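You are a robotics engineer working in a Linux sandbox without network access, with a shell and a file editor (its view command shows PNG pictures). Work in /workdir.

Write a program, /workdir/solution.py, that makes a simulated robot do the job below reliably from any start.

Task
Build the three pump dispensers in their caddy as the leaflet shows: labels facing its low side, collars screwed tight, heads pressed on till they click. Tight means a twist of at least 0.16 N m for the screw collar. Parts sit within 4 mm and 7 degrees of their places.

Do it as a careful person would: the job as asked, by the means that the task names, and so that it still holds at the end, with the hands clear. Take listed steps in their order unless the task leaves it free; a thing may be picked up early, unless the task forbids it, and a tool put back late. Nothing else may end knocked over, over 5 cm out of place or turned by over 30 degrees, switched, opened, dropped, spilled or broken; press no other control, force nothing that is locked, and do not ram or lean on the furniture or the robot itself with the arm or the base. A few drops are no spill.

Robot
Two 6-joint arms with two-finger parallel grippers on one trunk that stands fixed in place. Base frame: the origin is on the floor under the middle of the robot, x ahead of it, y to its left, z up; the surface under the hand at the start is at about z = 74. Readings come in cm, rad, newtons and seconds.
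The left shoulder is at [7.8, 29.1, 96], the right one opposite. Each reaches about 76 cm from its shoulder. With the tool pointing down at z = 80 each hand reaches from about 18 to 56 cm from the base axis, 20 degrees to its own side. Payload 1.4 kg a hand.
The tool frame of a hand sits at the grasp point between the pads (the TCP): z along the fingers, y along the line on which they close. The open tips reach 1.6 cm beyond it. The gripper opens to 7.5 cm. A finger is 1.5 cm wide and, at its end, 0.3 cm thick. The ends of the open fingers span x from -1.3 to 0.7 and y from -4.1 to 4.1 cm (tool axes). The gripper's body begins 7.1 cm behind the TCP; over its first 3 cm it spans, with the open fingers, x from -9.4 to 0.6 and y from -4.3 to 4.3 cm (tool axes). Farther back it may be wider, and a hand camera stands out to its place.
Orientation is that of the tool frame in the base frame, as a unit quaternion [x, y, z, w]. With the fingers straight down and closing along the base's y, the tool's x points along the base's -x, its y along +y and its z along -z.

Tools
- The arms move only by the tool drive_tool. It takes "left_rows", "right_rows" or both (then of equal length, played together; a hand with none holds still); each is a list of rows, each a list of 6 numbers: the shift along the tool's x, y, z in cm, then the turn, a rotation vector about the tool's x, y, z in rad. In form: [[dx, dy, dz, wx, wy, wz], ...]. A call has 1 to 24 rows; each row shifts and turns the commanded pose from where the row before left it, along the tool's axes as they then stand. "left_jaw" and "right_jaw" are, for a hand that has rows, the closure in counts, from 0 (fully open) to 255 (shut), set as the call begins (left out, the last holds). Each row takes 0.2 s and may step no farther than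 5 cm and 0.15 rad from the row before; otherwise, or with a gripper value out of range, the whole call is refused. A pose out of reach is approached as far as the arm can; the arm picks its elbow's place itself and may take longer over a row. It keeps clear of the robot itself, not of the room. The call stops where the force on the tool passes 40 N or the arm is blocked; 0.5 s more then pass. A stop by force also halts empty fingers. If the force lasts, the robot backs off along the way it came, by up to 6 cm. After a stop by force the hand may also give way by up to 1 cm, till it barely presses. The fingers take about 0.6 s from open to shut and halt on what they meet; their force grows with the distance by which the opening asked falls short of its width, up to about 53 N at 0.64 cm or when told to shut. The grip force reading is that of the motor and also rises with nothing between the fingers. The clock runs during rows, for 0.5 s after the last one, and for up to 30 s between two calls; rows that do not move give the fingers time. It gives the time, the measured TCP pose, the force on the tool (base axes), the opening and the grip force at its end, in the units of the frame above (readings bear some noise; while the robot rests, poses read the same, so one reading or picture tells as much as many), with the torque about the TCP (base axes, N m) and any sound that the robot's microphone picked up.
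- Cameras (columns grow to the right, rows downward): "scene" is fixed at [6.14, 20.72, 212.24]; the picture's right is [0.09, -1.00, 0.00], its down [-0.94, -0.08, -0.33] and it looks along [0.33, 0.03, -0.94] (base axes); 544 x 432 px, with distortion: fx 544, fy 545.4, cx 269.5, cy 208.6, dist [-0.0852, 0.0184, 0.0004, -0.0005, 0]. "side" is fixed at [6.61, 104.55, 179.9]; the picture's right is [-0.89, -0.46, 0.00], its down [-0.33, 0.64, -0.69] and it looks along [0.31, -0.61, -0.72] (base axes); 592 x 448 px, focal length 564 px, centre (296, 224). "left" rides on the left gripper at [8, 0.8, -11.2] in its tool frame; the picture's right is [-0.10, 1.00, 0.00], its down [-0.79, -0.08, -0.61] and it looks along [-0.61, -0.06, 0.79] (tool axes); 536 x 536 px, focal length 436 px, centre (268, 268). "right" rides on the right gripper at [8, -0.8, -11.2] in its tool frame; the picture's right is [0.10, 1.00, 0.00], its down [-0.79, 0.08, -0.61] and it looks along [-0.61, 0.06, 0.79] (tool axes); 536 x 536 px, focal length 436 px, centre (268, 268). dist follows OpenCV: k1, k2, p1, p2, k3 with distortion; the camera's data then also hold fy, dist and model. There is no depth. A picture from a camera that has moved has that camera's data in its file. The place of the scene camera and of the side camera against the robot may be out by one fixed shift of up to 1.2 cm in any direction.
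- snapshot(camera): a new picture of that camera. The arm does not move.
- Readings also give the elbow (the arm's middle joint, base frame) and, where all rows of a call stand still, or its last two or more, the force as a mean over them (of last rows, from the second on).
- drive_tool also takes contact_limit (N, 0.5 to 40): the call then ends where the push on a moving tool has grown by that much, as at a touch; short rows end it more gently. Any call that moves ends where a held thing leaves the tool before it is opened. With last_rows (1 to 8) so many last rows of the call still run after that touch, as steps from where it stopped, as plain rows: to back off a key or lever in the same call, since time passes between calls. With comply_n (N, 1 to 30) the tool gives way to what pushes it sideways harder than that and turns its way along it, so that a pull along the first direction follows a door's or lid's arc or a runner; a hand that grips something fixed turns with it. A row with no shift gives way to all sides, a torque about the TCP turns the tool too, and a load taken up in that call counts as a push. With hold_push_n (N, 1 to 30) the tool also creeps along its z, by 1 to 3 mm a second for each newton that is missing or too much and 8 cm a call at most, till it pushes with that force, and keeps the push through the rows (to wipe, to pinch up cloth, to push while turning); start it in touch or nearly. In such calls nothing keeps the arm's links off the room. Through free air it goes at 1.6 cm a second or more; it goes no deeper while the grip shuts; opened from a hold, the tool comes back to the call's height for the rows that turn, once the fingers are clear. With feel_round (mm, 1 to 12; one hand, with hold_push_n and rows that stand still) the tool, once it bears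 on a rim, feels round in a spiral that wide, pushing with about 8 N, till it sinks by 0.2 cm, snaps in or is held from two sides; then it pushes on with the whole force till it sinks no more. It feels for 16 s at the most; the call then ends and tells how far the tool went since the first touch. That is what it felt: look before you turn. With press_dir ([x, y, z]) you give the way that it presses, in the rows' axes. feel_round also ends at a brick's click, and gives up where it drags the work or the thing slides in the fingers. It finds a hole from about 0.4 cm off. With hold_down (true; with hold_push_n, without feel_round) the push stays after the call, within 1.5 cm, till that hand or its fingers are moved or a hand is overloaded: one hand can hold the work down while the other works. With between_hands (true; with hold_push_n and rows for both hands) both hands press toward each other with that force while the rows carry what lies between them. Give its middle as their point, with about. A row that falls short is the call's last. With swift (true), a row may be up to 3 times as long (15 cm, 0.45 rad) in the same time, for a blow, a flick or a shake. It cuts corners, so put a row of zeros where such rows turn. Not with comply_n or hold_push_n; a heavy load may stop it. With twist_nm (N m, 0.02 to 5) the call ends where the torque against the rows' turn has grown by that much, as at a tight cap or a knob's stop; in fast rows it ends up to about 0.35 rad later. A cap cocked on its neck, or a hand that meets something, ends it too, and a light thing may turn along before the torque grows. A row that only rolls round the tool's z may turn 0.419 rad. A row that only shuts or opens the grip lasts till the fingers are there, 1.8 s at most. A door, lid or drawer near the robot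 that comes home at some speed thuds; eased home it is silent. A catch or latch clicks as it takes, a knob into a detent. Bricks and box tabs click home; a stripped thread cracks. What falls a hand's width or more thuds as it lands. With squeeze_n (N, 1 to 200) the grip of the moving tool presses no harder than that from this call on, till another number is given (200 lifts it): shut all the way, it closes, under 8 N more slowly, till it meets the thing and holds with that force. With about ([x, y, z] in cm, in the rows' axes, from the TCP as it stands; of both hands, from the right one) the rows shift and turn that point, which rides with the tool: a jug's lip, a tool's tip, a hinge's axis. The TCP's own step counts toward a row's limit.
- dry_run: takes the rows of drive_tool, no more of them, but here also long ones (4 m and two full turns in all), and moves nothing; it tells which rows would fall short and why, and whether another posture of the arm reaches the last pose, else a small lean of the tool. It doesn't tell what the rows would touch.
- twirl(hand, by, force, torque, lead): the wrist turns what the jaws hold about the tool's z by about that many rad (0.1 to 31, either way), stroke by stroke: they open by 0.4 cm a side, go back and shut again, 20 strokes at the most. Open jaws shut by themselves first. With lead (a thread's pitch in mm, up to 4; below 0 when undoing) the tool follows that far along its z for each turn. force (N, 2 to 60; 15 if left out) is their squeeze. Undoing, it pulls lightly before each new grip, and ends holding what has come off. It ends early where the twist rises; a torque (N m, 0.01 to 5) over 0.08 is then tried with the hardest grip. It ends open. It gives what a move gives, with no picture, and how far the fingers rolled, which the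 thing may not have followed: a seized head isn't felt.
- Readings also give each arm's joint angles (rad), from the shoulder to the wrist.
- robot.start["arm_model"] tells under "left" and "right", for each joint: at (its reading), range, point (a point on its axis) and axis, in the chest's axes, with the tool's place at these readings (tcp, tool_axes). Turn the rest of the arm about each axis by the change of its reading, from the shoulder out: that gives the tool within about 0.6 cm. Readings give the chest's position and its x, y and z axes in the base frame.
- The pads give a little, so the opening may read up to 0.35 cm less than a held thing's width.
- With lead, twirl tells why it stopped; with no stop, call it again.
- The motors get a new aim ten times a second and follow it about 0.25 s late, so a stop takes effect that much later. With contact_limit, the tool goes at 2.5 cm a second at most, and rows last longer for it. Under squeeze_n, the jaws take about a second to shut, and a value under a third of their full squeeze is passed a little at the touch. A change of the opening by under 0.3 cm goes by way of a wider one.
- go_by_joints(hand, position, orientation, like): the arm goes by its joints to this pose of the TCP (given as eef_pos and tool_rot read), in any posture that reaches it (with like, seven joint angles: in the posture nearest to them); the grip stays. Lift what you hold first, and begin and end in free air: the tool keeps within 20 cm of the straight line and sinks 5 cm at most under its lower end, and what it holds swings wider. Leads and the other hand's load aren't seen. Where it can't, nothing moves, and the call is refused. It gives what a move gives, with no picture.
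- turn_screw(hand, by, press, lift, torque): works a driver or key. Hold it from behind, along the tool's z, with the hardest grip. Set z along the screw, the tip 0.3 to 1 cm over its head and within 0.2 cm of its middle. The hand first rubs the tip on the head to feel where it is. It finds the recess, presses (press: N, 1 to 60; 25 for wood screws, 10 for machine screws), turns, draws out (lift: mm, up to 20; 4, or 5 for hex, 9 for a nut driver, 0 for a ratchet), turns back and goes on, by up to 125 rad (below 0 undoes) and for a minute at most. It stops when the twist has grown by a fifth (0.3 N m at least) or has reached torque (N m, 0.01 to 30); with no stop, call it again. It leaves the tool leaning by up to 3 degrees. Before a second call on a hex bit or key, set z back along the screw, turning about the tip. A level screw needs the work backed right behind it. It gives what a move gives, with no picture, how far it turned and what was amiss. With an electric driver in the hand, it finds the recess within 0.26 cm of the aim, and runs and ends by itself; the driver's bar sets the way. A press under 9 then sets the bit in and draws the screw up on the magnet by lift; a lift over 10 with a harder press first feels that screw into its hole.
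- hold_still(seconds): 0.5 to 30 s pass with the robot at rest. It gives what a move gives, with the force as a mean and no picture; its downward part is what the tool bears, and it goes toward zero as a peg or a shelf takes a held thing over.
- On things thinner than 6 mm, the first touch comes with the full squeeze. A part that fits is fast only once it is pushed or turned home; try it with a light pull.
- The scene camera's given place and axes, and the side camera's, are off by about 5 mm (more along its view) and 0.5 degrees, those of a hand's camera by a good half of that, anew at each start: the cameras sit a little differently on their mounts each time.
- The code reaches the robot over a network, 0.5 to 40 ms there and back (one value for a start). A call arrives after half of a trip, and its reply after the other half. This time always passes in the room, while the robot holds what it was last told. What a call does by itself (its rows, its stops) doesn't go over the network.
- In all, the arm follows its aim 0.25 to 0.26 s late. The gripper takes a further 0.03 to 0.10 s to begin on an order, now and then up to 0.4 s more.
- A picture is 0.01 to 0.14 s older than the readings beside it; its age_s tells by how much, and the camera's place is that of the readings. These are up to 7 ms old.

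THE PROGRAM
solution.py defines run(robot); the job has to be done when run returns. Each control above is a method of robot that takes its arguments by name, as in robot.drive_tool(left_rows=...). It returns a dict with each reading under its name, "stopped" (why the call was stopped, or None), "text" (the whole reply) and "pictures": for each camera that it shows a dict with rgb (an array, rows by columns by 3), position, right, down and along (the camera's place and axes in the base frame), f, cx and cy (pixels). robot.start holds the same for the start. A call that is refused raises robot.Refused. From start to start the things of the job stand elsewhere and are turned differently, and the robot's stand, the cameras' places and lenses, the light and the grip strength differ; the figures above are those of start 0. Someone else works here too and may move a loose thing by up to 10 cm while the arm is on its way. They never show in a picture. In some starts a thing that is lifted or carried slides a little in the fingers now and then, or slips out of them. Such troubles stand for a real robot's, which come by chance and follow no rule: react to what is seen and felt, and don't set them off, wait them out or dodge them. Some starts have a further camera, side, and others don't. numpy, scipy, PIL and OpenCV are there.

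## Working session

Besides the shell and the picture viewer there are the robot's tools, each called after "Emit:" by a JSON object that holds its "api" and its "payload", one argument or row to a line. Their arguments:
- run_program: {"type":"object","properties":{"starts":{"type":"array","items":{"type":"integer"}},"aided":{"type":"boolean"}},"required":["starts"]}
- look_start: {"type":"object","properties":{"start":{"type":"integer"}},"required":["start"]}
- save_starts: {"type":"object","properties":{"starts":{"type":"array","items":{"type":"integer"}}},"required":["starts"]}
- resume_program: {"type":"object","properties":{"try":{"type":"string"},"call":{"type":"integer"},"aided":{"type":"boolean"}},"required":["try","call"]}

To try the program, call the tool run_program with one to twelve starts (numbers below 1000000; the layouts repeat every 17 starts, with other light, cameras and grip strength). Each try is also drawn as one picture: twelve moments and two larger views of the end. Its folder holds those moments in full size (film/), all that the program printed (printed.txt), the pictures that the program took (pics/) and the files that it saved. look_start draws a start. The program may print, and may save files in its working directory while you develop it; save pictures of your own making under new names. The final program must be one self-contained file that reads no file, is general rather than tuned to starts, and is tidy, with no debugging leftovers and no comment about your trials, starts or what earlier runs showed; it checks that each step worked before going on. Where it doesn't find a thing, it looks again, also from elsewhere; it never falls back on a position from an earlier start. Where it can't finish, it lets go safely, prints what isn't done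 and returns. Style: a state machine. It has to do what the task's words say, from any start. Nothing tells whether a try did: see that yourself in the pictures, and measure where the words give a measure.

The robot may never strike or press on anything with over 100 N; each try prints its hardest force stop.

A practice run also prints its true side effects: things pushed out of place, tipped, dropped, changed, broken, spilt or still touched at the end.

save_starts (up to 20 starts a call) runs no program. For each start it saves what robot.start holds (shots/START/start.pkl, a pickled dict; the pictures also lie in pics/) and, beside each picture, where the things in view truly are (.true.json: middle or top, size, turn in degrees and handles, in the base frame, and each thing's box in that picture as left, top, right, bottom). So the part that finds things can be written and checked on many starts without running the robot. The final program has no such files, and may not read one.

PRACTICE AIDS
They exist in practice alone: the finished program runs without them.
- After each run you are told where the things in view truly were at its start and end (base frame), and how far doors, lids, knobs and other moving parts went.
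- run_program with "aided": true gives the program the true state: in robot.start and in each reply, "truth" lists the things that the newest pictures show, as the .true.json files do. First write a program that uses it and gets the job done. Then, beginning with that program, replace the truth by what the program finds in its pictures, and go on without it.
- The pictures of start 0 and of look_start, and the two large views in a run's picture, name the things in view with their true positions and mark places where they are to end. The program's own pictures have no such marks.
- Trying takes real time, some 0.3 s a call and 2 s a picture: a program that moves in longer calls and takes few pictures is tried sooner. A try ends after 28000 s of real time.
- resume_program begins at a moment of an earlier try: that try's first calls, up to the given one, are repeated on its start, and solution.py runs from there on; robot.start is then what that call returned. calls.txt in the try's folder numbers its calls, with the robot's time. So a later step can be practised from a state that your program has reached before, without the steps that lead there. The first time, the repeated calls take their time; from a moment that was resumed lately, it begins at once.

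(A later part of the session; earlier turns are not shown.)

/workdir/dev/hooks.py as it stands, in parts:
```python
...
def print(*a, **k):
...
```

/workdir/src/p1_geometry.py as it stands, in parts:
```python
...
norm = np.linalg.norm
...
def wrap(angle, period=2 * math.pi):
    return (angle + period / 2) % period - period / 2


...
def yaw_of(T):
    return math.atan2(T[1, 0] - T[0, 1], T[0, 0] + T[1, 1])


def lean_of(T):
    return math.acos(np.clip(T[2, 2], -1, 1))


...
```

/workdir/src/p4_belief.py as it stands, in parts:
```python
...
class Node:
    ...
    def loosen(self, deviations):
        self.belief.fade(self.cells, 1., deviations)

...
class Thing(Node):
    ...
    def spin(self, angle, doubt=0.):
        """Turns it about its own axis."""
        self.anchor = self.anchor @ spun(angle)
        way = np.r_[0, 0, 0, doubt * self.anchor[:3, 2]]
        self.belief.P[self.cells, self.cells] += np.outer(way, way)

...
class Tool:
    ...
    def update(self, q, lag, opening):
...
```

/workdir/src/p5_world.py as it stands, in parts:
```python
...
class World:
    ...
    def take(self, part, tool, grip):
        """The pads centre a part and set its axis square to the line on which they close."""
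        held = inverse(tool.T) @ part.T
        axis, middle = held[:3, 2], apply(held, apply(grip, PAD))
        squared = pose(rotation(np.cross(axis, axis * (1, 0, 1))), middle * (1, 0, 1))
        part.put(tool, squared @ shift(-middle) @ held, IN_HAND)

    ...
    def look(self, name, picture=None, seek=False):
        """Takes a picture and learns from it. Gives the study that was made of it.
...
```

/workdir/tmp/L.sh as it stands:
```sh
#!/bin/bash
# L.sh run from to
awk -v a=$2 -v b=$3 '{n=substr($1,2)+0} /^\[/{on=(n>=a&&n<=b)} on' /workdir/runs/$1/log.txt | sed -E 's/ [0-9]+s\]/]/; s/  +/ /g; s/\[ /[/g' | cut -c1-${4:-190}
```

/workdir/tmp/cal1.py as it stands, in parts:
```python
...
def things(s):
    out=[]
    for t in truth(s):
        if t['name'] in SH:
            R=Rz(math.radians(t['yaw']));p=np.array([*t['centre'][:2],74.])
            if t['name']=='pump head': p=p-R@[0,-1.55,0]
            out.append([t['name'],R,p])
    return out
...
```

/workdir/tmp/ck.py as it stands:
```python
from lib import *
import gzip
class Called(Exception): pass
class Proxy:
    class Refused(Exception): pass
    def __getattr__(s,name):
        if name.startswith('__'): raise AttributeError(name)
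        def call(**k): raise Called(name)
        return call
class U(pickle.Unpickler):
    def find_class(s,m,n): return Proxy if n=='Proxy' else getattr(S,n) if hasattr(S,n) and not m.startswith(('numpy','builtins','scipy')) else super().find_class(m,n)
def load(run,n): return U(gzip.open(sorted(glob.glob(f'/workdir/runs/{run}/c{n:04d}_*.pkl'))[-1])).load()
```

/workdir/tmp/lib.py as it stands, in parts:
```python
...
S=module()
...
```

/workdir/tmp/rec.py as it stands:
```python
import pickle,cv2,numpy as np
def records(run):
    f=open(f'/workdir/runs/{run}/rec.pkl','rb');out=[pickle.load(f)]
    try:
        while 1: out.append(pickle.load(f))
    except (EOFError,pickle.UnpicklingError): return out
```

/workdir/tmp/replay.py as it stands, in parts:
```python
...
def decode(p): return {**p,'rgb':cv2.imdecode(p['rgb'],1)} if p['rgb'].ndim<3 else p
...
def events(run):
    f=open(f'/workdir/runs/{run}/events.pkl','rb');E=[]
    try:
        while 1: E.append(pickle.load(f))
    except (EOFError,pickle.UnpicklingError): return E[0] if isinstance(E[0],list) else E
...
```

Emit:
{"api": "run_program", "payload": {
  "starts": [100,101,102,103,104,105,106,107,108,109,110,111],
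  "aided": true
}}

```text
start 100: the program ran to its end; ended at 1346 s after 895 calls; force stops 0; side effects: none; picture: runs/027_start100/film.png
truly, at the start (base frame, cm): caddy middle [53.3, 38.7, 77.1], turned -64.0 degrees; green bottle middle [40.3, 59.4, 80.1], turned 121.0 degrees; neck seal middle [35.6, 50.9, 74.6], turned 164.0 degrees; pump middle [50.0, 13.0, 82.4], turned -90.0 degrees; brown bottle middle [27.0, 56.3, 80.1], turned -112.0 degrees; neck seal middle [49.9, 65.9, 74.6], turned -100.0 degrees; pump middle [50.0, 7.0, 82.4], turned -90.0 degrees; blue bottle middle [36.1, 68.7, 80.1], turned 18.0 degrees; neck seal middle [29.9, 44.7, 74.6], turned 89.0 degrees; pump middle [50.0, 1.0, 82.4], turned -90.0 degrees; screw collar middle [21.1, 8.0, 75.1], turned -175.0 degrees; pump head middle [37.9, 16.5, 75.1], turned 161.0 degrees; screw collar middle [38.0, -6.9, 75.1], turned -38.0 degrees; pump head middle [46.4, -12.9, 75.1], turned 121.0 degrees; screw collar middle [59.7, 22.2, 75.1], turned 22.0 degrees; pump head middle [58.8, 13.7, 75.1], turned 79.0 degrees
truly, at the end (base frame, cm): caddy middle [53.3, 38.7, 77.1], turned -63.0 degrees; green bottle middle [49.8, 45.8, 81.3], turned 117.0 degrees; pump middle [49.8, 45.8, 84.3], turned -17.0 degrees; brown bottle middle [53.4, 38.6, 81.3], turned -62.0 degrees; pump middle [53.5, 38.6, 84.3], turned -72.0 degrees; blue bottle middle [56.9, 31.8, 81.3], turned -66.0 degrees; pump middle [56.8, 31.8, 84.3], turned -70.0 degrees; screw collar middle [56.9, 31.8, 87.3], turned -2.0 degrees; pump head middle [48.4, 45.0, 91.8], turned -62.0 degrees; screw collar middle [49.8, 45.8, 87.3], turned 81.0 degrees; pump head middle [55.4, 31.1, 91.8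], turned -64.0 degrees; screw collar middle [53.4, 38.6, 87.3], turned 52.0 degrees; pump head middle [52.1, 37.9, 91.8], turned -63.0 degrees
('[895]', 'All three dispensers are built.') setbacks 0

start 101: the program ran to its end; ended at 1587 s after 1029 calls; force stops 0; side effects: none; picture: runs/027_start101/film.png
truly, at the start (base frame, cm): caddy middle [39.6, 32.4, 77.1], turned 0.0 degrees; green bottle middle [39.3, 61.2, 80.1], turned -115.0 degrees; neck seal middle [31.2, 50.4, 74.6], turned 97.0 degrees; pump middle [55.0, 8.0, 82.4], turned -90.0 degrees; brown bottle middle [60.0, 48.6, 80.1], turned 10.0 degrees; neck seal middle [48.4, 52.3, 74.6], turned -96.0 degrees; pump middle [55.0, 2.0, 82.4], turned -90.0 degrees; blue bottle middle [36.9, 43.3, 80.1], turned 108.0 degrees; neck seal middle [29.9, 40.4, 74.6], turned 77.0 degrees; pump middle [55.0, -4.0, 82.4], turned -90.0 degrees; screw collar middle [36.7, 2.2, 75.1], turned 86.0 degrees; pump head middle [52.8, 40.0, 75.1], turned 73.0 degrees; screw collar middle [67.5, -1.6, 75.1], turned 39.0 degrees; pump head middle [53.8, -18.1, 75.1], turned -108.0 degrees; screw collar middle [26.1, -3.7, 75.1], turned -34.0 degrees; pump head middle [47.9, 3.3, 75.1], turned -176.0 degrees
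truly, at the end (base frame, cm): caddy middle [39.6, 32.4, 77.1], turned 0.0 degrees; green bottle middle [31.7, 32.5, 81.3], turned 178.0 degrees; pump middle [31.6, 32.5, 84.3], turned -104.0 degrees; brown bottle middle [39.5, 32.5, 81.3], turned -2.0 degrees; pump middle [47.5, 32.5, 84.3], turned -17.0 degrees; blue bottle middle [47.4, 32.5, 81.3], turned 1.0 degrees; pump middle [39.5, 32.4, 84.3], turned -26.0 degrees; screw collar middle [47.4, 32.5, 87.3], turned 121.0 degrees; pump head middle [31.6, 30.9, 91.8], turned 0.0 degrees; screw collar middle [39.5, 32.5, 87.3], turned -105.0 degrees; pump head middle [39.5, 30.9, 91.8], turned 0.0 degrees; screw collar middle [31.7, 32.5, 87.3], turned -47.0 degrees; pump head middle [47.4, 30.9, 91.8], turned -1.0 degrees
('[1029]', 'All three dispensers are built.') setbacks 5

start 102: the program ran to its end; ended at 1528 s after 1004 calls; force stops 0; side effects: none; picture: runs/027_start102/film.png
truly, at the start (base frame, cm): caddy middle [48.7, 34.2, 77.1], turned -79.0 degrees; green bottle middle [30.2, 61.0, 80.1], turned 173.0 degrees; neck seal middle [46.3, 18.4, 74.6], turned 168.0 degrees; pump middle [55.0, 3.0, 82.4], turned -90.0 degrees; brown bottle middle [34.9, 36.6, 80.1], turned 158.0 degrees; neck seal middle [27.3, 41.0, 74.6], turned 30.0 degrees; pump middle [55.0, -3.0, 82.4], turned -90.0 degrees; blue bottle middle [38.8, 54.4, 80.1], turned -159.0 degrees; neck seal middle [60.2, 37.8, 74.6], turned -15.0 degrees; pump middle [55.0, -9.0, 82.4], turned -90.0 degrees; screw collar middle [46.7, 7.9, 75.1], turned 164.0 degrees; pump head middle [47.1, -0.3, 75.1], turned -174.0 degrees; screw collar middle [73.3, -4.6, 75.1], turned 174.0 degrees; pump head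 middle [30.4, -3.0, 75.1], turned 32.0 degrees; screw collar middle [41.0, -4.7, 75.1], turned -4.0 degrees; pump head middle [34.7, -14.9, 75.1], turned 149.0 degrees
truly, at the end (base frame, cm): caddy middle [48.7, 34.2, 77.1], turned -79.0 degrees; green bottle middle [47.1, 41.9, 81.3], turned 100.0 degrees; pump middle [47.2, 42.0, 84.3], turned -100.0 degrees; brown bottle middle [48.6, 34.2, 81.3], turned 101.0 degrees; pump middle [48.6, 34.2, 84.3], turned 19.0 degrees; blue bottle middle [50.1, 26.5, 81.3], turned 104.0 degrees; pump middle [50.1, 26.5, 84.3], turned -120.0 degrees; screw collar middle [48.6, 34.2, 87.3], turned -84.0 degrees; pump head middle [47.1, 33.8, 91.8], turned -75.0 degrees; screw collar middle [50.1, 26.5, 87.3], turned 164.0 degrees; pump head middle [48.6, 26.2, 91.9], turned -78.0 degrees; screw collar middle [47.1, 41.9, 87.3], turned -4.0 degrees; pump head middle [45.6, 41.6, 91.8], turned -78.0 degrees
('[1004]', 'All three dispensers are built.') setbacks 1

start 103: the program ran to its end; ended at 1116 s after 751 calls; force stops 0; side effects: none; picture: runs/027_start103/film.png
truly, at the start (base frame, cm): caddy middle [37.5, 29.2, 77.1], turned 178.0 degrees; green bottle middle [42.6, 60.2, 80.1], turned -75.0 degrees; neck seal middle [36.3, 40.5, 74.6], turned 134.0 degrees; pump middle [50.0, -7.0, 82.4], turned -90.0 degrees; brown bottle middle [56.4, 35.5, 80.1], turned 94.0 degrees; neck seal middle [33.5, 12.7, 74.6], turned 144.0 degrees; pump middle [50.0, -13.0, 82.4], turned -90.0 degrees; blue bottle middle [44.4, 45.3, 80.1], turned 42.0 degrees; neck seal middle [24.5, 7.9, 74.6], turned 170.0 degrees; pump middle [50.0, -19.0, 82.4], turned -90.0 degrees; screw collar middle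 [56.4, 17.3, 75.1], turned 77.0 degrees; pump head middle [43.7, 2.5, 75.1], turned 123.0 degrees; screw collar middle [25.2, -6.1, 75.1], turned 161.0 degrees; pump head middle [25.3, -17.8, 75.1], turned -175.0 degrees; screw collar middle [40.5, 11.4, 75.1], turned -94.0 degrees; pump head middle [39.8, -19.6, 75.1], turned 78.0 degrees
truly, at the end (base frame, cm): caddy middle [37.5, 29.3, 77.1], turned 177.0 degrees; green bottle middle [45.2, 28.9, 81.3], turned 180.0 degrees; pump middle [45.2, 29.0, 84.3], turned -45.0 degrees; brown bottle middle [37.4, 29.3, 81.3], turned -3.0 degrees; pump middle [37.4, 29.2, 84.3], turned -112.0 degrees; blue bottle middle [29.6, 29.5, 81.3], turned -2.0 degrees; pump middle [29.6, 29.6, 84.3], turned -97.0 degrees; screw collar middle [37.4, 29.3, 87.3], turned 138.0 degrees; pump head middle [45.3, 30.5, 91.8], turned 178.0 degrees; screw collar middle [45.2, 28.9, 87.3], turned -161.0 degrees; pump head middle [37.5, 30.8, 91.8], turned 177.0 degrees; screw collar middle [29.6, 29.5, 87.3], turned -76.0 degrees; pump head middle [29.7, 31.2, 91.8], turned 176.0 degrees
('[751]', 'All three dispensers are built.') setbacks 1

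start 104: the program ran to its end; ended at 1822 s after 1113 calls; force stops 0; side effects: none; picture: runs/027_start104/film.png
truly, at the start (base frame, cm): caddy middle [51.1, 9.0, 77.1], turned -89.0 degrees; green bottle middle [50.0, 39.4, 80.1], turned -93.0 degrees; neck seal middle [55.8, 44.1, 74.6], turned -18.0 degrees; pump middle [55.0, -12.0, 82.4], turned -90.0 degrees; brown bottle middle [31.0, 48.4, 80.1], turned 78.0 degrees; neck seal middle [32.8, -10.7, 74.6], turned -19.0 degrees; pump middle [55.0, -18.0, 82.4], turned -90.0 degrees; blue bottle middle [29.5, 36.6, 80.1], turned -24.0 degrees; neck seal middle [32.1, 14.3, 74.6], turned 61.0 degrees; pump middle [55.0, -24.0, 82.4], turned -90.0 degrees; screw collar middle [36.6, 8.8, 75.1], turned -125.0 degrees; pump head middle [39.2, 23.0, 75.1], turned 79.0 degrees; screw collar middle [59.4, 1.4, 75.1], turned -138.0 degrees; pump head middle [25.3, 13.3, 75.1], turned -179.0 degrees; screw collar middle [41.5, -3.1, 75.1], turned -123.0 degrees; pump head middle [42.4, -13.1, 75.1], turned -85.0 degrees
truly, at the end (base frame, cm): caddy middle [51.2, 9.0, 77.1], turned -88.0 degrees; green bottle middle [51.0, 16.7, 81.3], turned -86.0 degrees; pump middle [50.9, 16.8, 84.3], turned -74.0 degrees; brown bottle middle [51.2, 8.9, 81.3], turned -91.0 degrees; pump middle [51.3, 1.3, 84.3], turned -161.0 degrees; blue bottle middle [51.3, 1.2, 81.3], turned -91.0 degrees; pump middle [51.2, 8.9, 84.3], turned -141.0 degrees; screw collar middle [51.0, 16.7, 87.3], turned -148.0 degrees; pump head middle [49.6, 8.9, 91.8], turned -88.0 degrees; screw collar middle [51.3, 1.2, 87.3], turned 164.0 degrees; pump head middle [49.4, 16.7, 91.8], turned -88.0 degrees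; screw collar middle [51.2, 8.9, 87.3], turned 159.0 degrees; pump head middle [49.7, 1.2, 91.8], turned -89.0 degrees
('[1113]', 'All three dispensers are built.') setbacks 7

start 105: the program ran to its end; ended at 1292 s after 868 calls; force stops 0; side effects: none; picture: runs/027_start105/film.png
truly, at the start (base frame, cm): caddy middle [50.9, 15.8, 77.1], turned 80.0 degrees; green bottle middle [47.0, 50.6, 80.1], turned -33.0 degrees; neck seal middle [42.0, 31.1, 74.6], turned -104.0 degrees; pump middle [55.0, -12.0, 82.4], turned -90.0 degrees; brown bottle middle [36.8, 40.7, 80.1], turned 117.0 degrees; neck seal middle [56.7, 34.0, 74.6], turned 98.0 degrees; pump middle [55.0, -18.0, 82.4], turned -90.0 degrees; blue bottle middle [66.1, 47.5, 80.1], turned 113.0 degrees; neck seal middle [29.2, -3.7, 74.6], turned -63.0 degrees; pump middle [55.0, -24.0, 82.4], turned -90.0 degrees; screw collar middle [60.9, 14.9, 75.1], turned 97.0 degrees; pump head middle [33.1, -21.0, 75.1], turned 98.0 degrees; screw collar middle [46.4, -1.2, 75.1], turned -37.0 degrees; pump head middle [41.4, -13.5, 75.1], turned -146.0 degrees; screw collar middle [36.0, -39.2, 75.1], turned -133.0 degrees; pump head middle [32.4, 16.6, 75.1], turned -57.0 degrees
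truly, at the end (base frame, cm): caddy middle [50.8, 15.8, 77.1], turned 80.0 degrees; green bottle middle [49.4, 8.0, 81.3], turned -101.0 degrees; pump middle [50.9, 15.8, 84.3], turned -101.0 degrees; brown bottle middle [50.9, 15.8, 81.3], turned 80.0 degrees; pump middle [52.3, 23.5, 84.3], turned -97.0 degrees; blue bottle middle [52.3, 23.5, 81.3], turned 78.0 degrees; pump middle [49.3, 8.0, 84.3], turned -43.0 degrees; screw collar middle [49.4, 8.0, 87.3], turned 72.0 degrees; pump head middle [52.4, 15.4, 91.8], turned 77.0 degrees; screw collar middle [50.9, 15.8, 87.3], turned -12.0 degrees; pump head middle [53.9, 23.2, 91.7], turned 78.0 degrees; screw collar middle [52.3, 23.5, 87.3], turned -40.0 degrees; pump head middle [50.9, 7.7, 91.8], turned 79.0 degrees
('[868]', 'All three dispensers are built.') setbacks 0

start 106: the program ran to its end; ended at 1079 s after 741 calls; force stops 0; side effects: none; picture: runs/027_start106/film.png
truly, at the start (base frame, cm): caddy middle [39.9, 40.2, 77.1], turned 180.0 degrees; green bottle middle [39.1, 93.6, 80.1], turned 178.0 degrees; neck seal middle [29.8, 69.5, 74.6], turned 11.0 degrees; pump middle [50.0, 23.0, 82.4], turned -90.0 degrees; brown bottle middle [48.5, 53.9, 80.1], turned -69.0 degrees; neck seal middle [22.5, 32.3, 74.6], turned 48.0 degrees; pump middle [50.0, 17.0, 82.4], turned -90.0 degrees; blue bottle middle [56.7, 84.0, 80.1], turned -101.0 degrees; neck seal middle [38.0, 59.3, 74.6], turned 29.0 degrees; pump middle [50.0, 11.0, 82.4], turned -90.0 degrees; screw collar middle [23.7, 53.0, 75.1], turned -132.0 degrees; pump head middle [36.3, 28.1, 75.1], turned 111.0 degrees; screw collar middle [42.6, 8.7, 75.1], turned 66.0 degrees; pump head middle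 [23.7, 12.1, 75.1], turned 26.0 degrees; screw collar middle [35.2, 15.0, 75.1], turned -148.0 degrees; pump head middle [62.0, 17.9, 75.1], turned 171.0 degrees
truly, at the end (base frame, cm): caddy middle [39.9, 40.2, 77.1], turned 180.0 degrees; green bottle middle [47.7, 40.2, 81.3], turned 179.0 degrees; pump middle [39.8, 40.2, 84.3], turned -71.0 degrees; brown bottle middle [39.8, 40.2, 81.3], turned -178.0 degrees; pump middle [31.9, 40.1, 84.3], turned -4.0 degrees; blue bottle middle [31.9, 40.1, 81.3], turned 179.0 degrees; pump middle [47.8, 40.2, 84.3], turned -4.0 degrees; screw collar middle [47.7, 40.2, 87.3], turned 171.0 degrees; pump head middle [32.0, 41.7, 91.7], turned 177.0 degrees; screw collar middle [31.9, 40.1, 87.3], turned 81.0 degrees; pump head middle [39.8, 41.8, 91.7], turned 178.0 degrees; screw collar middle [39.8, 40.2, 87.3], turned 113.0 degrees; pump head middle [47.8, 41.8, 91.8], turned 178.0 degrees
('[741]', 'All three dispensers are built.') setbacks 0

start 107: the program ran to its end; ended at 1182 s after 809 calls; force stops 0; side effects: none; picture: runs/027_start107/film.png
truly, at the start (base frame, cm): caddy middle [45.9, 11.0, 77.1], turned -90.0 degrees; green bottle middle [49.2, 30.8, 80.1], turned 127.0 degrees; neck seal middle [31.3, 47.1, 74.6], turned -172.0 degrees; pump middle [55.0, -12.0, 82.4], turned -90.0 degrees; brown bottle middle [42.3, 54.4, 80.1], turned -13.0 degrees; neck seal middle [28.7, 13.7, 74.6], turned 56.0 degrees; pump middle [55.0, -18.0, 82.4], turned -90.0 degrees; blue bottle middle [51.3, 47.1, 80.1], turned -136.0 degrees; neck seal middle [31.6, 6.0, 74.6], turned 125.0 degrees; pump middle [55.0, -24.0, 82.4], turned -90.0 degrees; screw collar middle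 [34.3, 0.2, 75.1], turned 156.0 degrees; pump head middle [41.7, -21.7, 75.1], turned 37.0 degrees; screw collar middle [42.8, -14.5, 75.1], turned -41.0 degrees; pump head middle [36.3, -11.5, 75.1], turned -159.0 degrees; screw collar middle [59.3, 8.1, 75.1], turned -121.0 degrees; pump head middle [36.7, -33.4, 75.1], turned 75.0 degrees
truly, at the end (base frame, cm): caddy middle [45.9, 11.0, 77.1], turned -90.0 degrees; green bottle middle [45.9, 18.9, 81.3], turned 90.0 degrees; pump middle [46.0, 18.9, 84.3], turned -142.0 degrees; brown bottle middle [45.8, 11.1, 81.3], turned -89.0 degrees; pump middle [45.8, 11.1, 84.3], turned -53.0 degrees; blue bottle middle [45.8, 3.2, 81.3], turned 88.0 degrees; pump middle [45.8, 3.1, 84.3], turned -21.0 degrees; screw collar middle [45.9, 18.9, 87.3], turned 141.0 degrees; pump head middle [44.2, 11.1, 91.7], turned -90.0 degrees; screw collar middle [45.8, 3.2, 87.3], turned -5.0 degrees; pump head middle [44.4, 18.9, 91.8], turned -91.0 degrees; screw collar middle [45.8, 11.1, 87.3], turned -114.0 degrees; pump head middle [44.3, 3.2, 91.9], turned -89.0 degrees
('[809]', 'All three dispensers are built.') setbacks 0

start 108: the program ran to its end; ended at 1554 s after 1007 calls; force stops 0; side effects: none; picture: runs/027_start108/film.png
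truly, at the start (base frame, cm): caddy middle [46.1, 44.3, 77.1], turned 90.0 degrees; green bottle middle [26.8, 62.3, 80.1], turned -54.0 degrees; neck seal middle [31.2, 44.6, 74.6], turned 133.0 degrees; pump middle [50.0, 23.0, 82.4], turned -90.0 degrees; brown bottle middle [32.9, 76.2, 80.1], turned 133.0 degrees; neck seal middle [39.6, 92.9, 74.6], turned -27.0 degrees; pump middle [50.0, 17.0, 82.4], turned -90.0 degrees; blue bottle middle [57.2, 87.0, 80.1], turned 96.0 degrees; neck seal middle [41.1, 60.9, 74.6], turned 116.0 degrees; pump middle [50.0, 11.0, 82.4], turned -90.0 degrees; screw collar middle [31.0, 13.5, 75.1], turned -151.0 degrees; pump head middle [33.9, 22.8, 75.1], turned 113.0 degrees; screw collar middle [54.1, 5.2, 75.1], turned -35.0 degrees; pump head middle [28.1, 37.3, 75.1], turned 104.0 degrees; screw collar middle [25.8, 30.4, 75.1], turned -52.0 degrees; pump head middle [42.0, 24.1, 75.1], turned -62.0 degrees
truly, at the end (base frame, cm): caddy middle [46.1, 44.3, 77.1], turned 90.0 degrees; green bottle middle [46.2, 36.4, 81.3], turned -90.0 degrees; brown bottle middle [46.2, 44.3, 81.3], turned 90.0 degrees; pump middle [46.2, 44.3, 84.3], turned -22.0 degrees; blue bottle middle [46.1, 52.2, 81.3], turned 90.0 degrees; pump middle [46.1, 52.2, 84.3], turned -21.0 degrees; screw collar middle [46.2, 44.3, 87.3], turned 171.0 degrees; pump head middle [47.7, 36.5, 91.8], turned 91.0 degrees; screw collar middle [46.1, 52.2, 87.3], turned -106.0 degrees; pump head middle [47.7, 44.3, 91.8], turned 90.0 degrees; screw collar middle [46.2, 36.4, 87.3], turned 48.0 degrees; pump head middle [47.7, 52.3, 91.7], turned 92.0 degrees
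('[1007]', 'All three dispensers are built.') setbacks 0

start 109: the program ran to its end; ended at 1229 s after 855 calls; force stops 0; side effects: none; picture: runs/027_start109/film.png
truly, at the start (base frame, cm): caddy middle [38.8, 32.6, 77.1], turned 178.0 degrees; green bottle middle [62.6, 51.0, 80.1], turned -173.0 degrees; neck seal middle [40.6, 66.0, 74.6], turned 50.0 degrees; pump middle [50.0, 3.0, 82.4], turned -90.0 degrees; brown bottle middle [30.1, 42.5, 80.1], turned 106.0 degrees; neck seal middle [40.1, 11.7, 74.6], turned 155.0 degrees; pump middle [50.0, -3.0, 82.4], turned -90.0 degrees; blue bottle middle [38.2, 47.9, 80.1], turned -166.0 degrees; neck seal middle [28.8, 56.6, 74.6], turned 102.0 degrees; pump middle [50.0, -9.0, 82.4], turned -90.0 degrees; screw collar middle [36.5, 23.0, 75.1], turned 36.0 degrees; pump head middle [36.5, 16.7, 75.1], turned -79.0 degrees; screw collar middle [33.2, -13.1, 75.1], turned 53.0 degrees; pump head middle [29.1, 20.0, 75.1], turned 14.0 degrees; screw collar middle [23.1, -10.4, 75.1], turned 113.0 degrees; pump head middle [61.2, -2.3, 75.1], turned 19.0 degrees
truly, at the end (base frame, cm): caddy middle [38.7, 32.6, 77.1], turned 178.0 degrees; green bottle middle [46.6, 32.4, 81.3], turned 175.0 degrees; pump middle [46.5, 32.4, 84.3], turned -76.0 degrees; brown bottle middle [38.6, 32.5, 81.3], turned 178.0 degrees; pump middle [38.6, 32.5, 84.3], turned -105.0 degrees; blue bottle middle [30.8, 33.0, 81.3], turned 178.0 degrees; pump middle [30.9, 33.0, 84.3], turned -78.0 degrees; screw collar middle [38.6, 32.5, 87.3], turned 141.0 degrees; pump head middle [38.7, 34.1, 91.8], turned 178.0 degrees; screw collar middle [46.6, 32.4, 87.3], turned 8.0 degrees; pump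 head middle [30.9, 34.6, 91.8], turned 178.0 degrees; screw collar middle [30.8, 33.0, 87.3], turned -122.0 degrees; pump head middle [46.7, 34.0, 91.8], turned 176.0 degrees
('[855]', 'All three dispensers are built.') setbacks 1

start 110: the program ran to its end; ended at 1145 s after 828 calls; force stops 0; side effects: pd head2 is still touched; picture: runs/027_start110/film.png
truly, at the start (base frame, cm): caddy middle [59.7, 35.4, 77.1], turned -45.0 degrees; green bottle middle [34.4, 53.4, 80.1], turned 160.0 degrees; neck seal middle [52.0, 20.5, 74.6], turned -43.0 degrees; pump middle [60.0, -7.0, 82.4], turned -90.0 degrees; brown bottle middle [39.8, 44.3, 80.1], turned 86.0 degrees; neck seal middle [46.0, 19.2, 74.6], turned -108.0 degrees; pump middle [60.0, -13.0, 82.4], turned -90.0 degrees; blue bottle middle [34.9, 26.6, 80.1], turned -36.0 degrees; neck seal middle [35.1, 16.4, 74.6], turned 64.0 degrees; pump middle [60.0, -19.0, 82.4], turned -90.0 degrees; screw collar middle [51.9, 13.5, 75.1], turned 174.0 degrees; pump head middle [47.9, 3.3, 75.1], turned 11.0 degrees; screw collar middle [34.4, -21.9, 75.1], turned 54.0 degrees; pump head middle [49.3, -25.8, 75.1], turned -127.0 degrees; screw collar middle [41.0, -8.6, 75.1], turned -71.0 degrees; pump head middle [35.4, 7.1, 75.1], turned 106.0 degrees
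truly, at the end (base frame, cm): caddy middle [59.7, 35.4, 77.1], turned -45.0 degrees; green bottle middle [54.3, 41.0, 81.3], turned 134.0 degrees; pump middle [54.3, 41.0, 84.3], turned -8.0 degrees; brown bottle middle [59.6, 35.5, 81.3], turned 134.0 degrees; pump middle [59.6, 35.5, 84.3], turned 0.0 degrees; blue bottle middle [65.2, 29.9, 81.3], turned -42.0 degrees; pump middle [65.2, 29.9, 84.3], turned -44.0 degrees; screw collar middle [54.3, 41.0, 87.3], turned -94.0 degrees; pump head middle [53.2, 39.9, 91.7], turned -46.0 degrees; screw collar middle [59.6, 35.5, 87.3], turned 121.0 degrees; pump head middle [49.3, -25.8, 75.1], turned -127.0 degrees; screw collar middle [65.2, 29.9, 87.3], turned -97.0 degrees; pump head middle [35.2, 7.2, 77.6], turned 113.0 degrees
('[828]', 'Not done: head of the brown bottle, head of the blue bottle.') setbacks 14

start 111: the program ran to its end; ended at 1228 s after 822 calls; force stops 0; side effects: none; picture: runs/027_start111/film.png
truly, at the start (base frame, cm): caddy middle [48.1, 23.0, 77.1], turned -178.0 degrees; green bottle middle [59.2, 51.4, 80.1], turned 21.0 degrees; neck seal middle [25.1, 34.2, 74.6], turned -9.0 degrees; pump middle [55.0, 3.0, 82.4], turned -90.0 degrees; brown bottle middle [43.0, 71.2, 80.1], turned 74.0 degrees; neck seal middle [34.4, 15.6, 74.6], turned 140.0 degrees; pump middle [55.0, -3.0, 82.4], turned -90.0 degrees; blue bottle middle [38.4, 54.7, 80.1], turned 95.0 degrees; neck seal middle [27.6, 39.9, 74.6], turned 59.0 degrees; pump middle [55.0, -9.0, 82.4], turned -90.0 degrees; screw collar middle [43.7, 15.3, 75.1], turned 6.0 degrees; pump head middle [35.3, 32.2, 75.1], turned 157.0 degrees; screw collar middle [46.2, -9.5, 75.1], turned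 -47.0 degrees; pump head middle [52.6, -21.3, 75.1], turned -44.0 degrees; screw collar middle [66.2, -16.1, 75.1], turned -152.0 degrees; pump head middle [35.2, -12.6, 75.1], turned 12.0 degrees
truly, at the end (base frame, cm): caddy middle [48.1, 22.9, 77.1], turned -177.0 degrees; green bottle middle [55.9, 23.2, 81.3], turned 3.0 degrees; pump middle [55.9, 23.2, 84.3], turned -80.0 degrees; brown bottle middle [48.0, 22.8, 81.3], turned 2.0 degrees; pump middle [48.0, 22.9, 84.3], turned -20.0 degrees; blue bottle middle [40.2, 22.5, 81.3], turned 3.0 degrees; pump middle [40.2, 22.5, 84.3], turned -121.0 degrees; screw collar middle [48.0, 22.8, 87.3], turned -1.0 degrees; pump head middle [55.8, 24.7, 91.8], turned -176.0 degrees; screw collar middle [55.9, 23.2, 87.3], turned -97.0 degrees; pump head middle [40.2, 24.1, 91.8], turned -178.0 degrees; screw collar middle [40.2, 22.5, 87.3], turned -161.0 degrees; pump head middle [47.9, 24.4, 91.8], turned -177.0 degrees
('[822]', 'All three dispensers are built.') setbacks 0
```

```bash
cd /workdir; for s in 110 101 104 102 103 109; do echo == $s; grep "PRINT\|TEXT" runs/027_start$s/log.txt | grep -v "heard: snap" | cut -c1-130; done
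```

```text
== 110
[96 196s] PRINT blue bottle: a pose is out of reach of the left arm
[727 2101s] TEXT stopped in row 3 (left hand): the arm was blocked; the commanded pose is now the measured one ['stopped in row 3 
[728 2109s] TEXT stopped in row 5 (left hand): the arm was blocked; the commanded pose is now the measured one ['stopped in row 5 
[729 2116s] TEXT stopped in row 5 (left hand): the arm was blocked; the commanded pose is now the measured one ['stopped in row 5 
[730 2121s] TEXT stopped in row 4 (left hand): the arm was blocked; the commanded pose is now the measured one ['stopped in row 4 
[772 2199s] PRINT head of the green bottle: a pose is out of reach of the left arm
[828 2319s] PRINT head of the brown bottle: a pose is out of reach of the left arm
[828 2321s] PRINT head of the brown bottle: no hand can take it
[828 2323s] PRINT head of the brown bottle: no hand can take it
[828 2325s] PRINT head of the brown bottle: no hand can take it
[828 2327s] PRINT head of the brown bottle: no hand can take it
[828 2328s] PRINT head of the brown bottle: no hand can take it
[828 2330s] PRINT head of the brown bottle: no hand can take it
[828 2332s] PRINT head of the brown bottle: no hand can take it
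[828 2334s] PRINT head of the brown bottle: no hand can take it
[828 2335s] PRINT head of the brown bottle: no hand can take it
[828 2337s] PRINT head of the brown bottle: no hand can take it
[828 2339s] PRINT head of the brown bottle: no hand can take it
[828 2339s] PRINT Not done: head of the brown bottle, head of the blue bottle.
== 101
[83 253s] TEXT stopped in row 12 (right hand): the held thing left the tool; the commanded pose is now the measured one ['stopped 
[248 588s] TEXT stopped in row 20 (left hand): the held thing left the tool; the commanded pose is now the measured one ['heard: t
[248 588s] PRINT seal of the green bottle: the seal slipped out of the left hand
[311 703s] PRINT seal of the brown bottle: it caught on the rim
[369 846s] TEXT stopped in row 9 (left hand): the held thing left the tool; the commanded pose is now the measured one ['stopped i
[369 846s] PRINT seal of the blue bottle: the seal slipped out of the left hand
[508 1168s] PRINT pump of the blue bottle: the fingers did not close on the pump
[678 1832s] TEXT stopped in row 14 (left hand): the held thing left the tool; the commanded pose is now the measured one ['stopped
[678 1832s] PRINT collar of the brown bottle: the collar slipped out of the left hand
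[1029 2988s] PRINT All three dispensers are built.
== 104
[105 218s] TEXT stopped in row 20 (left hand): the held thing left the tool; the commanded pose is now the measured one ['stopped 
[105 218s] PRINT brown bottle: the brown slipped out of the left hand
[110 228s] PRINT brown bottle: no hand can take it
[234 551s] TEXT stopped in row 11 (left hand): the held thing left the tool; the commanded pose is now the measured one ['stopped 
[234 551s] PRINT brown bottle: the brown slipped out of the left hand
[490 1134s] PRINT pump of the brown bottle: it caught on the rim
[528 1288s] PRINT pump of the brown bottle: it caught on the rim
[554 1384s] PRINT pump of the brown bottle: a pose is out of reach of the right arm
[771 2226s] PRINT collar of the brown bottle: it caught on the rim
[1113 3541s] PRINT All three dispensers are built.
== 102
[386 880s] PRINT pump of the green bottle: it missed its way in
[1004 2978s] PRINT All three dispensers are built.
== 103
[344 774s] PRINT collar of the green bottle: the collar is no longer where it was
[751 2233s] PRINT All three dispensers are built.
== 109
[363 749s] PRINT pump of the blue bottle: the pump does not sit in its place
[383 798s] TEXT None ['heard: thud']
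[855 2445s] PRINT All three dispensers are built.
```

```bash
cd /workdir && bash tmp/L.sh 027_start110 722 732 170 | head -24; echo ...;  bash tmp/L.sh 027_start110 764 774 170 | grep -v "^ \|^  " | head -24; echo ...; bash tmp/L.sh 027_start110 805 828 170 | grep -v "^ \|^  " | head -40;  bash tmp/L.sh 027_start110 828 828 170 | grep "File" | head
```

```text
[722] st F [2.1, 1.0, 11.3] M [0.03, 0.01, 0.03] lag [-7 59 61 103 -72 -23] open 3.12 turned 11.69
[723] st F [2.2, 0.0, 12.2] M [0.14, 0.0, 0.07] lag [-8 71 52 134 -64 -12] open 3.12 turned 11.80
[724] st F [2.3, 0.3, 12.4] M [0.13, -0.16, 0.06] lag [-10 64 66 139 -57 -17] open 3.12 turned 11.95
[725] st F [1.8, 0.3, 12.2] M [0.1, -0.22, 0.03] lag [-11 62 73 139 -46 -17] open 3.12 turned 12.08
[726] st F [1.4, 0.0, 11.7] M [0.06, -0.26, 0.08] lag [-10 64 72 146 -32 -13] open 3.12 turned 12.22
[727] TEXT stopped in row 3 (left hand): the arm was blocked; the commanded pose is now the measured one ['stopped in row 3 (left hand): the arm was blocked; the commande
[727] st F [-1.3, 0.3, 4.8] M [0.07, 0.13, 0.05] lag [0 0 0 0 0 0] open 3.12 turned 12.37
[728] TEXT stopped in row 5 (left hand): the arm was blocked; the commanded pose is now the measured one ['stopped in row 5 (left hand): the arm was blocked; the commande
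[728] st F [-0.4, 0.6, 3.4] M [0.1, 0.15, 0.05] lag [0 0 0 0 0 0] open 3.12 turned 12.51
[729] TEXT stopped in row 5 (left hand): the arm was blocked; the commanded pose is now the measured one ['stopped in row 5 (left hand): the arm was blocked; the commande
[729] st F [-0.8, 0.9, 3.7] M [0.11, 0.07, 0.06] lag [0 0 0 0 0 0] open 3.12 turned 12.65
[730] TEXT stopped in row 4 (left hand): the arm was blocked; the commanded pose is now the measured one ['stopped in row 4 (left hand): the arm was blocked; the commande
[730] st F [-0.8, -0.1, 3.8] M [0.16, 0.02, 0.1] lag [0 0 0 0 0 0] open 3.12 turned 12.78
[730] == swing_back collar of the blue bottle 
[732] jaws (4.78,) 4.79 0.2
...
[764] settle 2 calls err 1.02 [0.29 0.02 0. ]
[765] look left 0.1s fin1.00 fin0.99 cad0.79 hea0.72
[765] head true [47.9 3.3 75.1] yaw 11.0 tilt 0 err [0.61 0.27 -0.01] dyaw -0.9 lean 0.0 Q0.72/1.00 
[769] settle 3 calls err 0.93 [0.06 -0.08 0.01]
[770] jaws (0, 45) 2.34 44.8
[772] look left 0.2s cad0.92 hea0.76
[772] head true [47.5 3.2 77.3] yaw 1.0 tilt 1 err [0.98 0.38 -0.28] dyaw 7.6 lean 9.2 Q0.76/0.75 inhand [-0.12 0. 0.15] [0. -9.1 1.7]
[772] == align head of the green bottle 
[772] Traceback (most recent call last):
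<run_path>.OutOfReach: a pose is out of reach of the left arm

[772] PRINT head of the green bottle: a pose is out of reach of the left arm
[772] head true [47.5 3.2 77.3] yaw 1.0 tilt 1 err [0.98 0.38 -0.28] dyaw 7.6 lean 9.2
[772] == recover head of the green bottle 
[772] == choose head of the green bottle 
[772] == align head of the green bottle 
[774] look left 0.2s rac1.00 hea0.78 hea0.92
[774] head true [33.3 -5.9 78.7] yaw -67.0 tilt 8 err [0.87 0.08 -0.36] dyaw 7.1 lean 0.0 Q0.78/0.76 inhand [-0.1 -0. 0.13] [0.1 -8.9 2.1]
[774] == set_down head of the green bottle 
...
[805] st F [2.4, 1.1, 2.6] M [0.02, 0.07, -0.02] lag [8 -18 24 -21 11 16] open 2.37 off 0.22 0.93 
[805] == press head of the green bottle 
[806] st F [-1.2, 0.5, 9.0] M [0.0, -0.08, -0.01] lag [-1 70 27 72 -19 -14] open 2.37 off 0.27 0.58 
[807] TEXT None ['heard: snap']
[807] st F [0.5, 0.4, 12.0] M [-0.02, -0.14, -0.01] lag [-2 87 52 88 -26 -13] open 2.37 off 0.15 0.16 
[807] == release head of the green bottle 
[809] jaws (3.97,) 3.98 0.1
[811] look left 0.2s fin1.00 fin0.99 gre0.86 bro0.74 col0.82 col0.67 hea1.00 pum0.83
[811] head true [53.2 39.9 91.7] yaw -46.0 tilt 0 err [0.49 0.23 0.04] dyaw 0.7 lean 0.5 Q1.00/0.62 
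[811] green true [54.3 41. 81.3] yaw 134.0 tilt 0 err [0.39 0.19 0.02] dyaw -0.2 lean 0.4
[811] == verify head of the green bottle 
[813] look left 0.3s fin0.96 fin0.94 gre0.87 blu0.83 cad0.99 bro0.96 col0.88 col0.96 col0.97 hea0.96 pum0.80
[813] head true [53.2 39.9 91.7] yaw -46.0 tilt 0 err [0.48 0.21 0.06] dyaw 0.5 lean 0.6 Q0.96/0.82 
[813] green true [54.3 41. 81.3] yaw 134.0 tilt 0 err [0.41 0.2 0.02] dyaw -0.2 lean 0.4
[813] == choose head of the green bottle 
[814] look scene 0.1s 
[815] look side 0.1s 
[815] == approach head of the brown bottle left cost 2.93 tilt -35 head [34.53 6.83 74. ] 
[816] jaws (4.8,) 4.84 0.1
[818] look left 0.1s fin1.00 fin0.99 hea0.97
[818] head true [35.4 7.1 75.1] yaw 106.0 tilt 0 err [0.61 0.17 0. ] dyaw -0.3 lean 0.1 Q0.97/1.00 
[818] == grasp head of the brown bottle 
[819] settle 0 calls err 0.73 [-0.09 0.15 -0.14]
[820] look left 0.1s fin1.00 fin0.99 hea0.73
[820] head true [35.4 7.1 75.1] yaw 106.0 tilt 0 err [0.62 0.18 0. ] dyaw -0.2 lean 0.1 Q0.73/1.00 
[825] settle 4 calls err 0.98 [0.02 0.01 0.13]
[826] jaws (0, 45) 2.34 45.1
[828] look left 0.1s hea0.76
[828] head true [35.2 7.2 77.6] yaw 113.0 tilt 0 err [0.77 0.28 0.46] dyaw -0.7 lean 10.4 Q0.76/0.53 inhand [-0.03 -0.18 -0.24] [9.6 -7.6 -1.2]
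[828] == align head of the brown bottle 
[828] Traceback (most recent call last):
<run_path>.OutOfReach: a pose is out of reach of the left arm

[828] PRINT head of the brown bottle: a pose is out of reach of the left arm
[828] head true [35.2 7.2 77.6] yaw 113.0 tilt 0 err [0.77 0.28 0.46] dyaw -0.7 lean 10.4
[828] == recover head of the brown bottle 
[828] == choose head of the brown bottle 
[828] PRINT head of the brown bottle: no hand can take it
[828] == recover head of the brown bottle 
[828] == choose head of the brown bottle 
 File "solution.py", line 2286, in step
 File "solution.py", line 2685, in align
 File "solution.py", line 2517, in preview
 File "solution.py", line 1743, in postures
```

```bash
cd /workdir && R=runs/027_start110; python - <<'E'
import cv2,numpy as np
R='/workdir/runs/027_start110/'
ims=[cv2.resize(cv2.imread(R+'o%04d_left.jpg'%n)[130:330,170:370],None,fx=2.2,fy=2.2,interpolation=cv2.INTER_CUBIC) for n in (765,772,820,828)]
cv2.imwrite('/tmp/m.png',np.hstack(ims))
E
```

```text
(no output)
```

View /tmp/m.png

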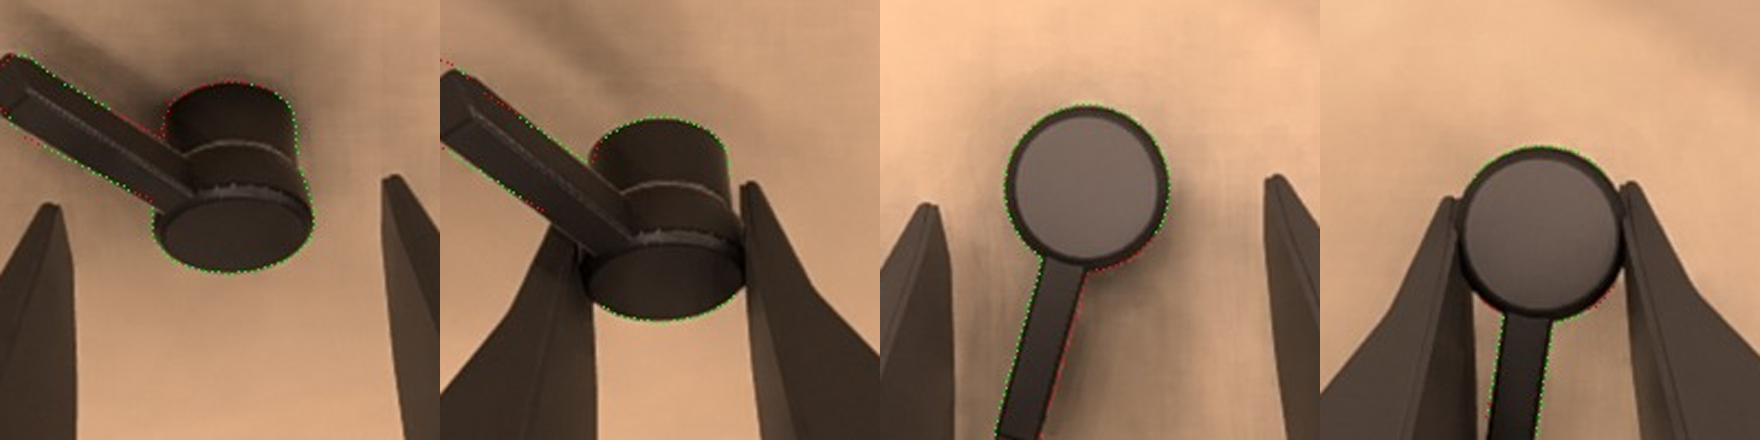

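```bash
cd /workdir/tmp && export OMP_NUM_THREADS=1 OPENBLAS_NUM_THREADS=1 && cat > t_spin.py <<'E'
from ck import *
from replay import events, decode, records
import os
runs=sys.argv[1:]
res={0:[],.1:[]}
for run in runs:
    R=records(run);E=events(run)
    for f in sorted(glob.glob(f'/workdir/runs/{run}/c*_approach.pkl')):
        n0=int(os.path.basename(f)[1:5]);b=U(gzip.open(f)).load()
        if b.plan.part.kind!='head' or not b.plan.place.entry: continue
        o=[]
        for doubt in res:
            b=U(gzip.open(f)).load();w=b.world;h=b.plan.part;looks=-1
            get=lambda i:None if i is None else w.tools[i] if isinstance(i,str) else w.things[i]
            for n,state,op,*a in E:
                if n<n0 or n==n0 and state!='approach': continue
                if state not in('approach','grasp','align'): break
                if op=='update': w.tools[a[0]].update(*a[1:])
                elif op=='loosen': get(a[0]).loosen(a[1])
                elif op=='take': w.take(get(a[0]),get(a[1]),a[2]);h.spin(0,doubt);looks=0
                elif op=='look':
                    n+=not a[1]
                    try: st=w.look(a[0],decode(R[n][2]['pictures'][a[0]]),a[2])
                    except S.Setback: break
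                    tr=[t for t in R[n][2].get('truth',[]) if t['name']=='pump head' and np.linalg.norm(np.array(t['centre'])-h.middle)<3]
                    if looks>=0 and tr: last=(np.degrees(S.wrap(S.yaw_of(h.T)-np.radians(tr[0]['yaw']))),np.degrees(S.lean_of(h.T))-tr[0].get('tilt',0),st.qualities.get(h,-1));looks+=1
            if looks>0: res[doubt].append(last);o.append('%5.1f %5.1f %.2f'%last)
        if o and max(abs(np.array([r[-1][:2] for r in res.values()])).ravel())>2: print(run,n0,*o,sep=' | ',flush=True)
for d,r in res.items(): r=np.array(r);print(d,len(r),np.sqrt((r[:,:2]**2).mean(0)),r[:,2].mean())
E
python t_spin.py 027_start110 027_start100 027_start101 027_start102 027_start103 027_start104 027_start105 027_start106 027_start107 027_start108 027_start109 027_start111
```

```text
027_start110 | 757 |   7.1  -8.0 0.78 |  -0.5   0.5 0.91
027_start110 | 815 |  -0.7  10.4 0.76 |  -0.0   0.3 0.85
027_start102 | 881 |  -4.8  -0.8 0.72 |  -0.7  -0.7 0.99
027_start102 | 914 | -35.9  -6.5 -1.00 | -38.4  -0.4 -1.00
027_start103 | 718 |   2.1   0.9 0.98 |   2.8   0.8 0.98
027_start105 | 750 |  15.9  -0.5 0.74 |  16.0  -0.5 0.79
027_start106 | 642 |   1.4  -0.7 0.96 |   2.3  -0.4 0.96
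027_start108 | 896 | -18.1   0.5 0.88 | -17.9   0.5 0.88
0 47 [6.48 2.23] 0.903699472311846
0.1 47 [6.67 0.59] 0.9134545759851563
```

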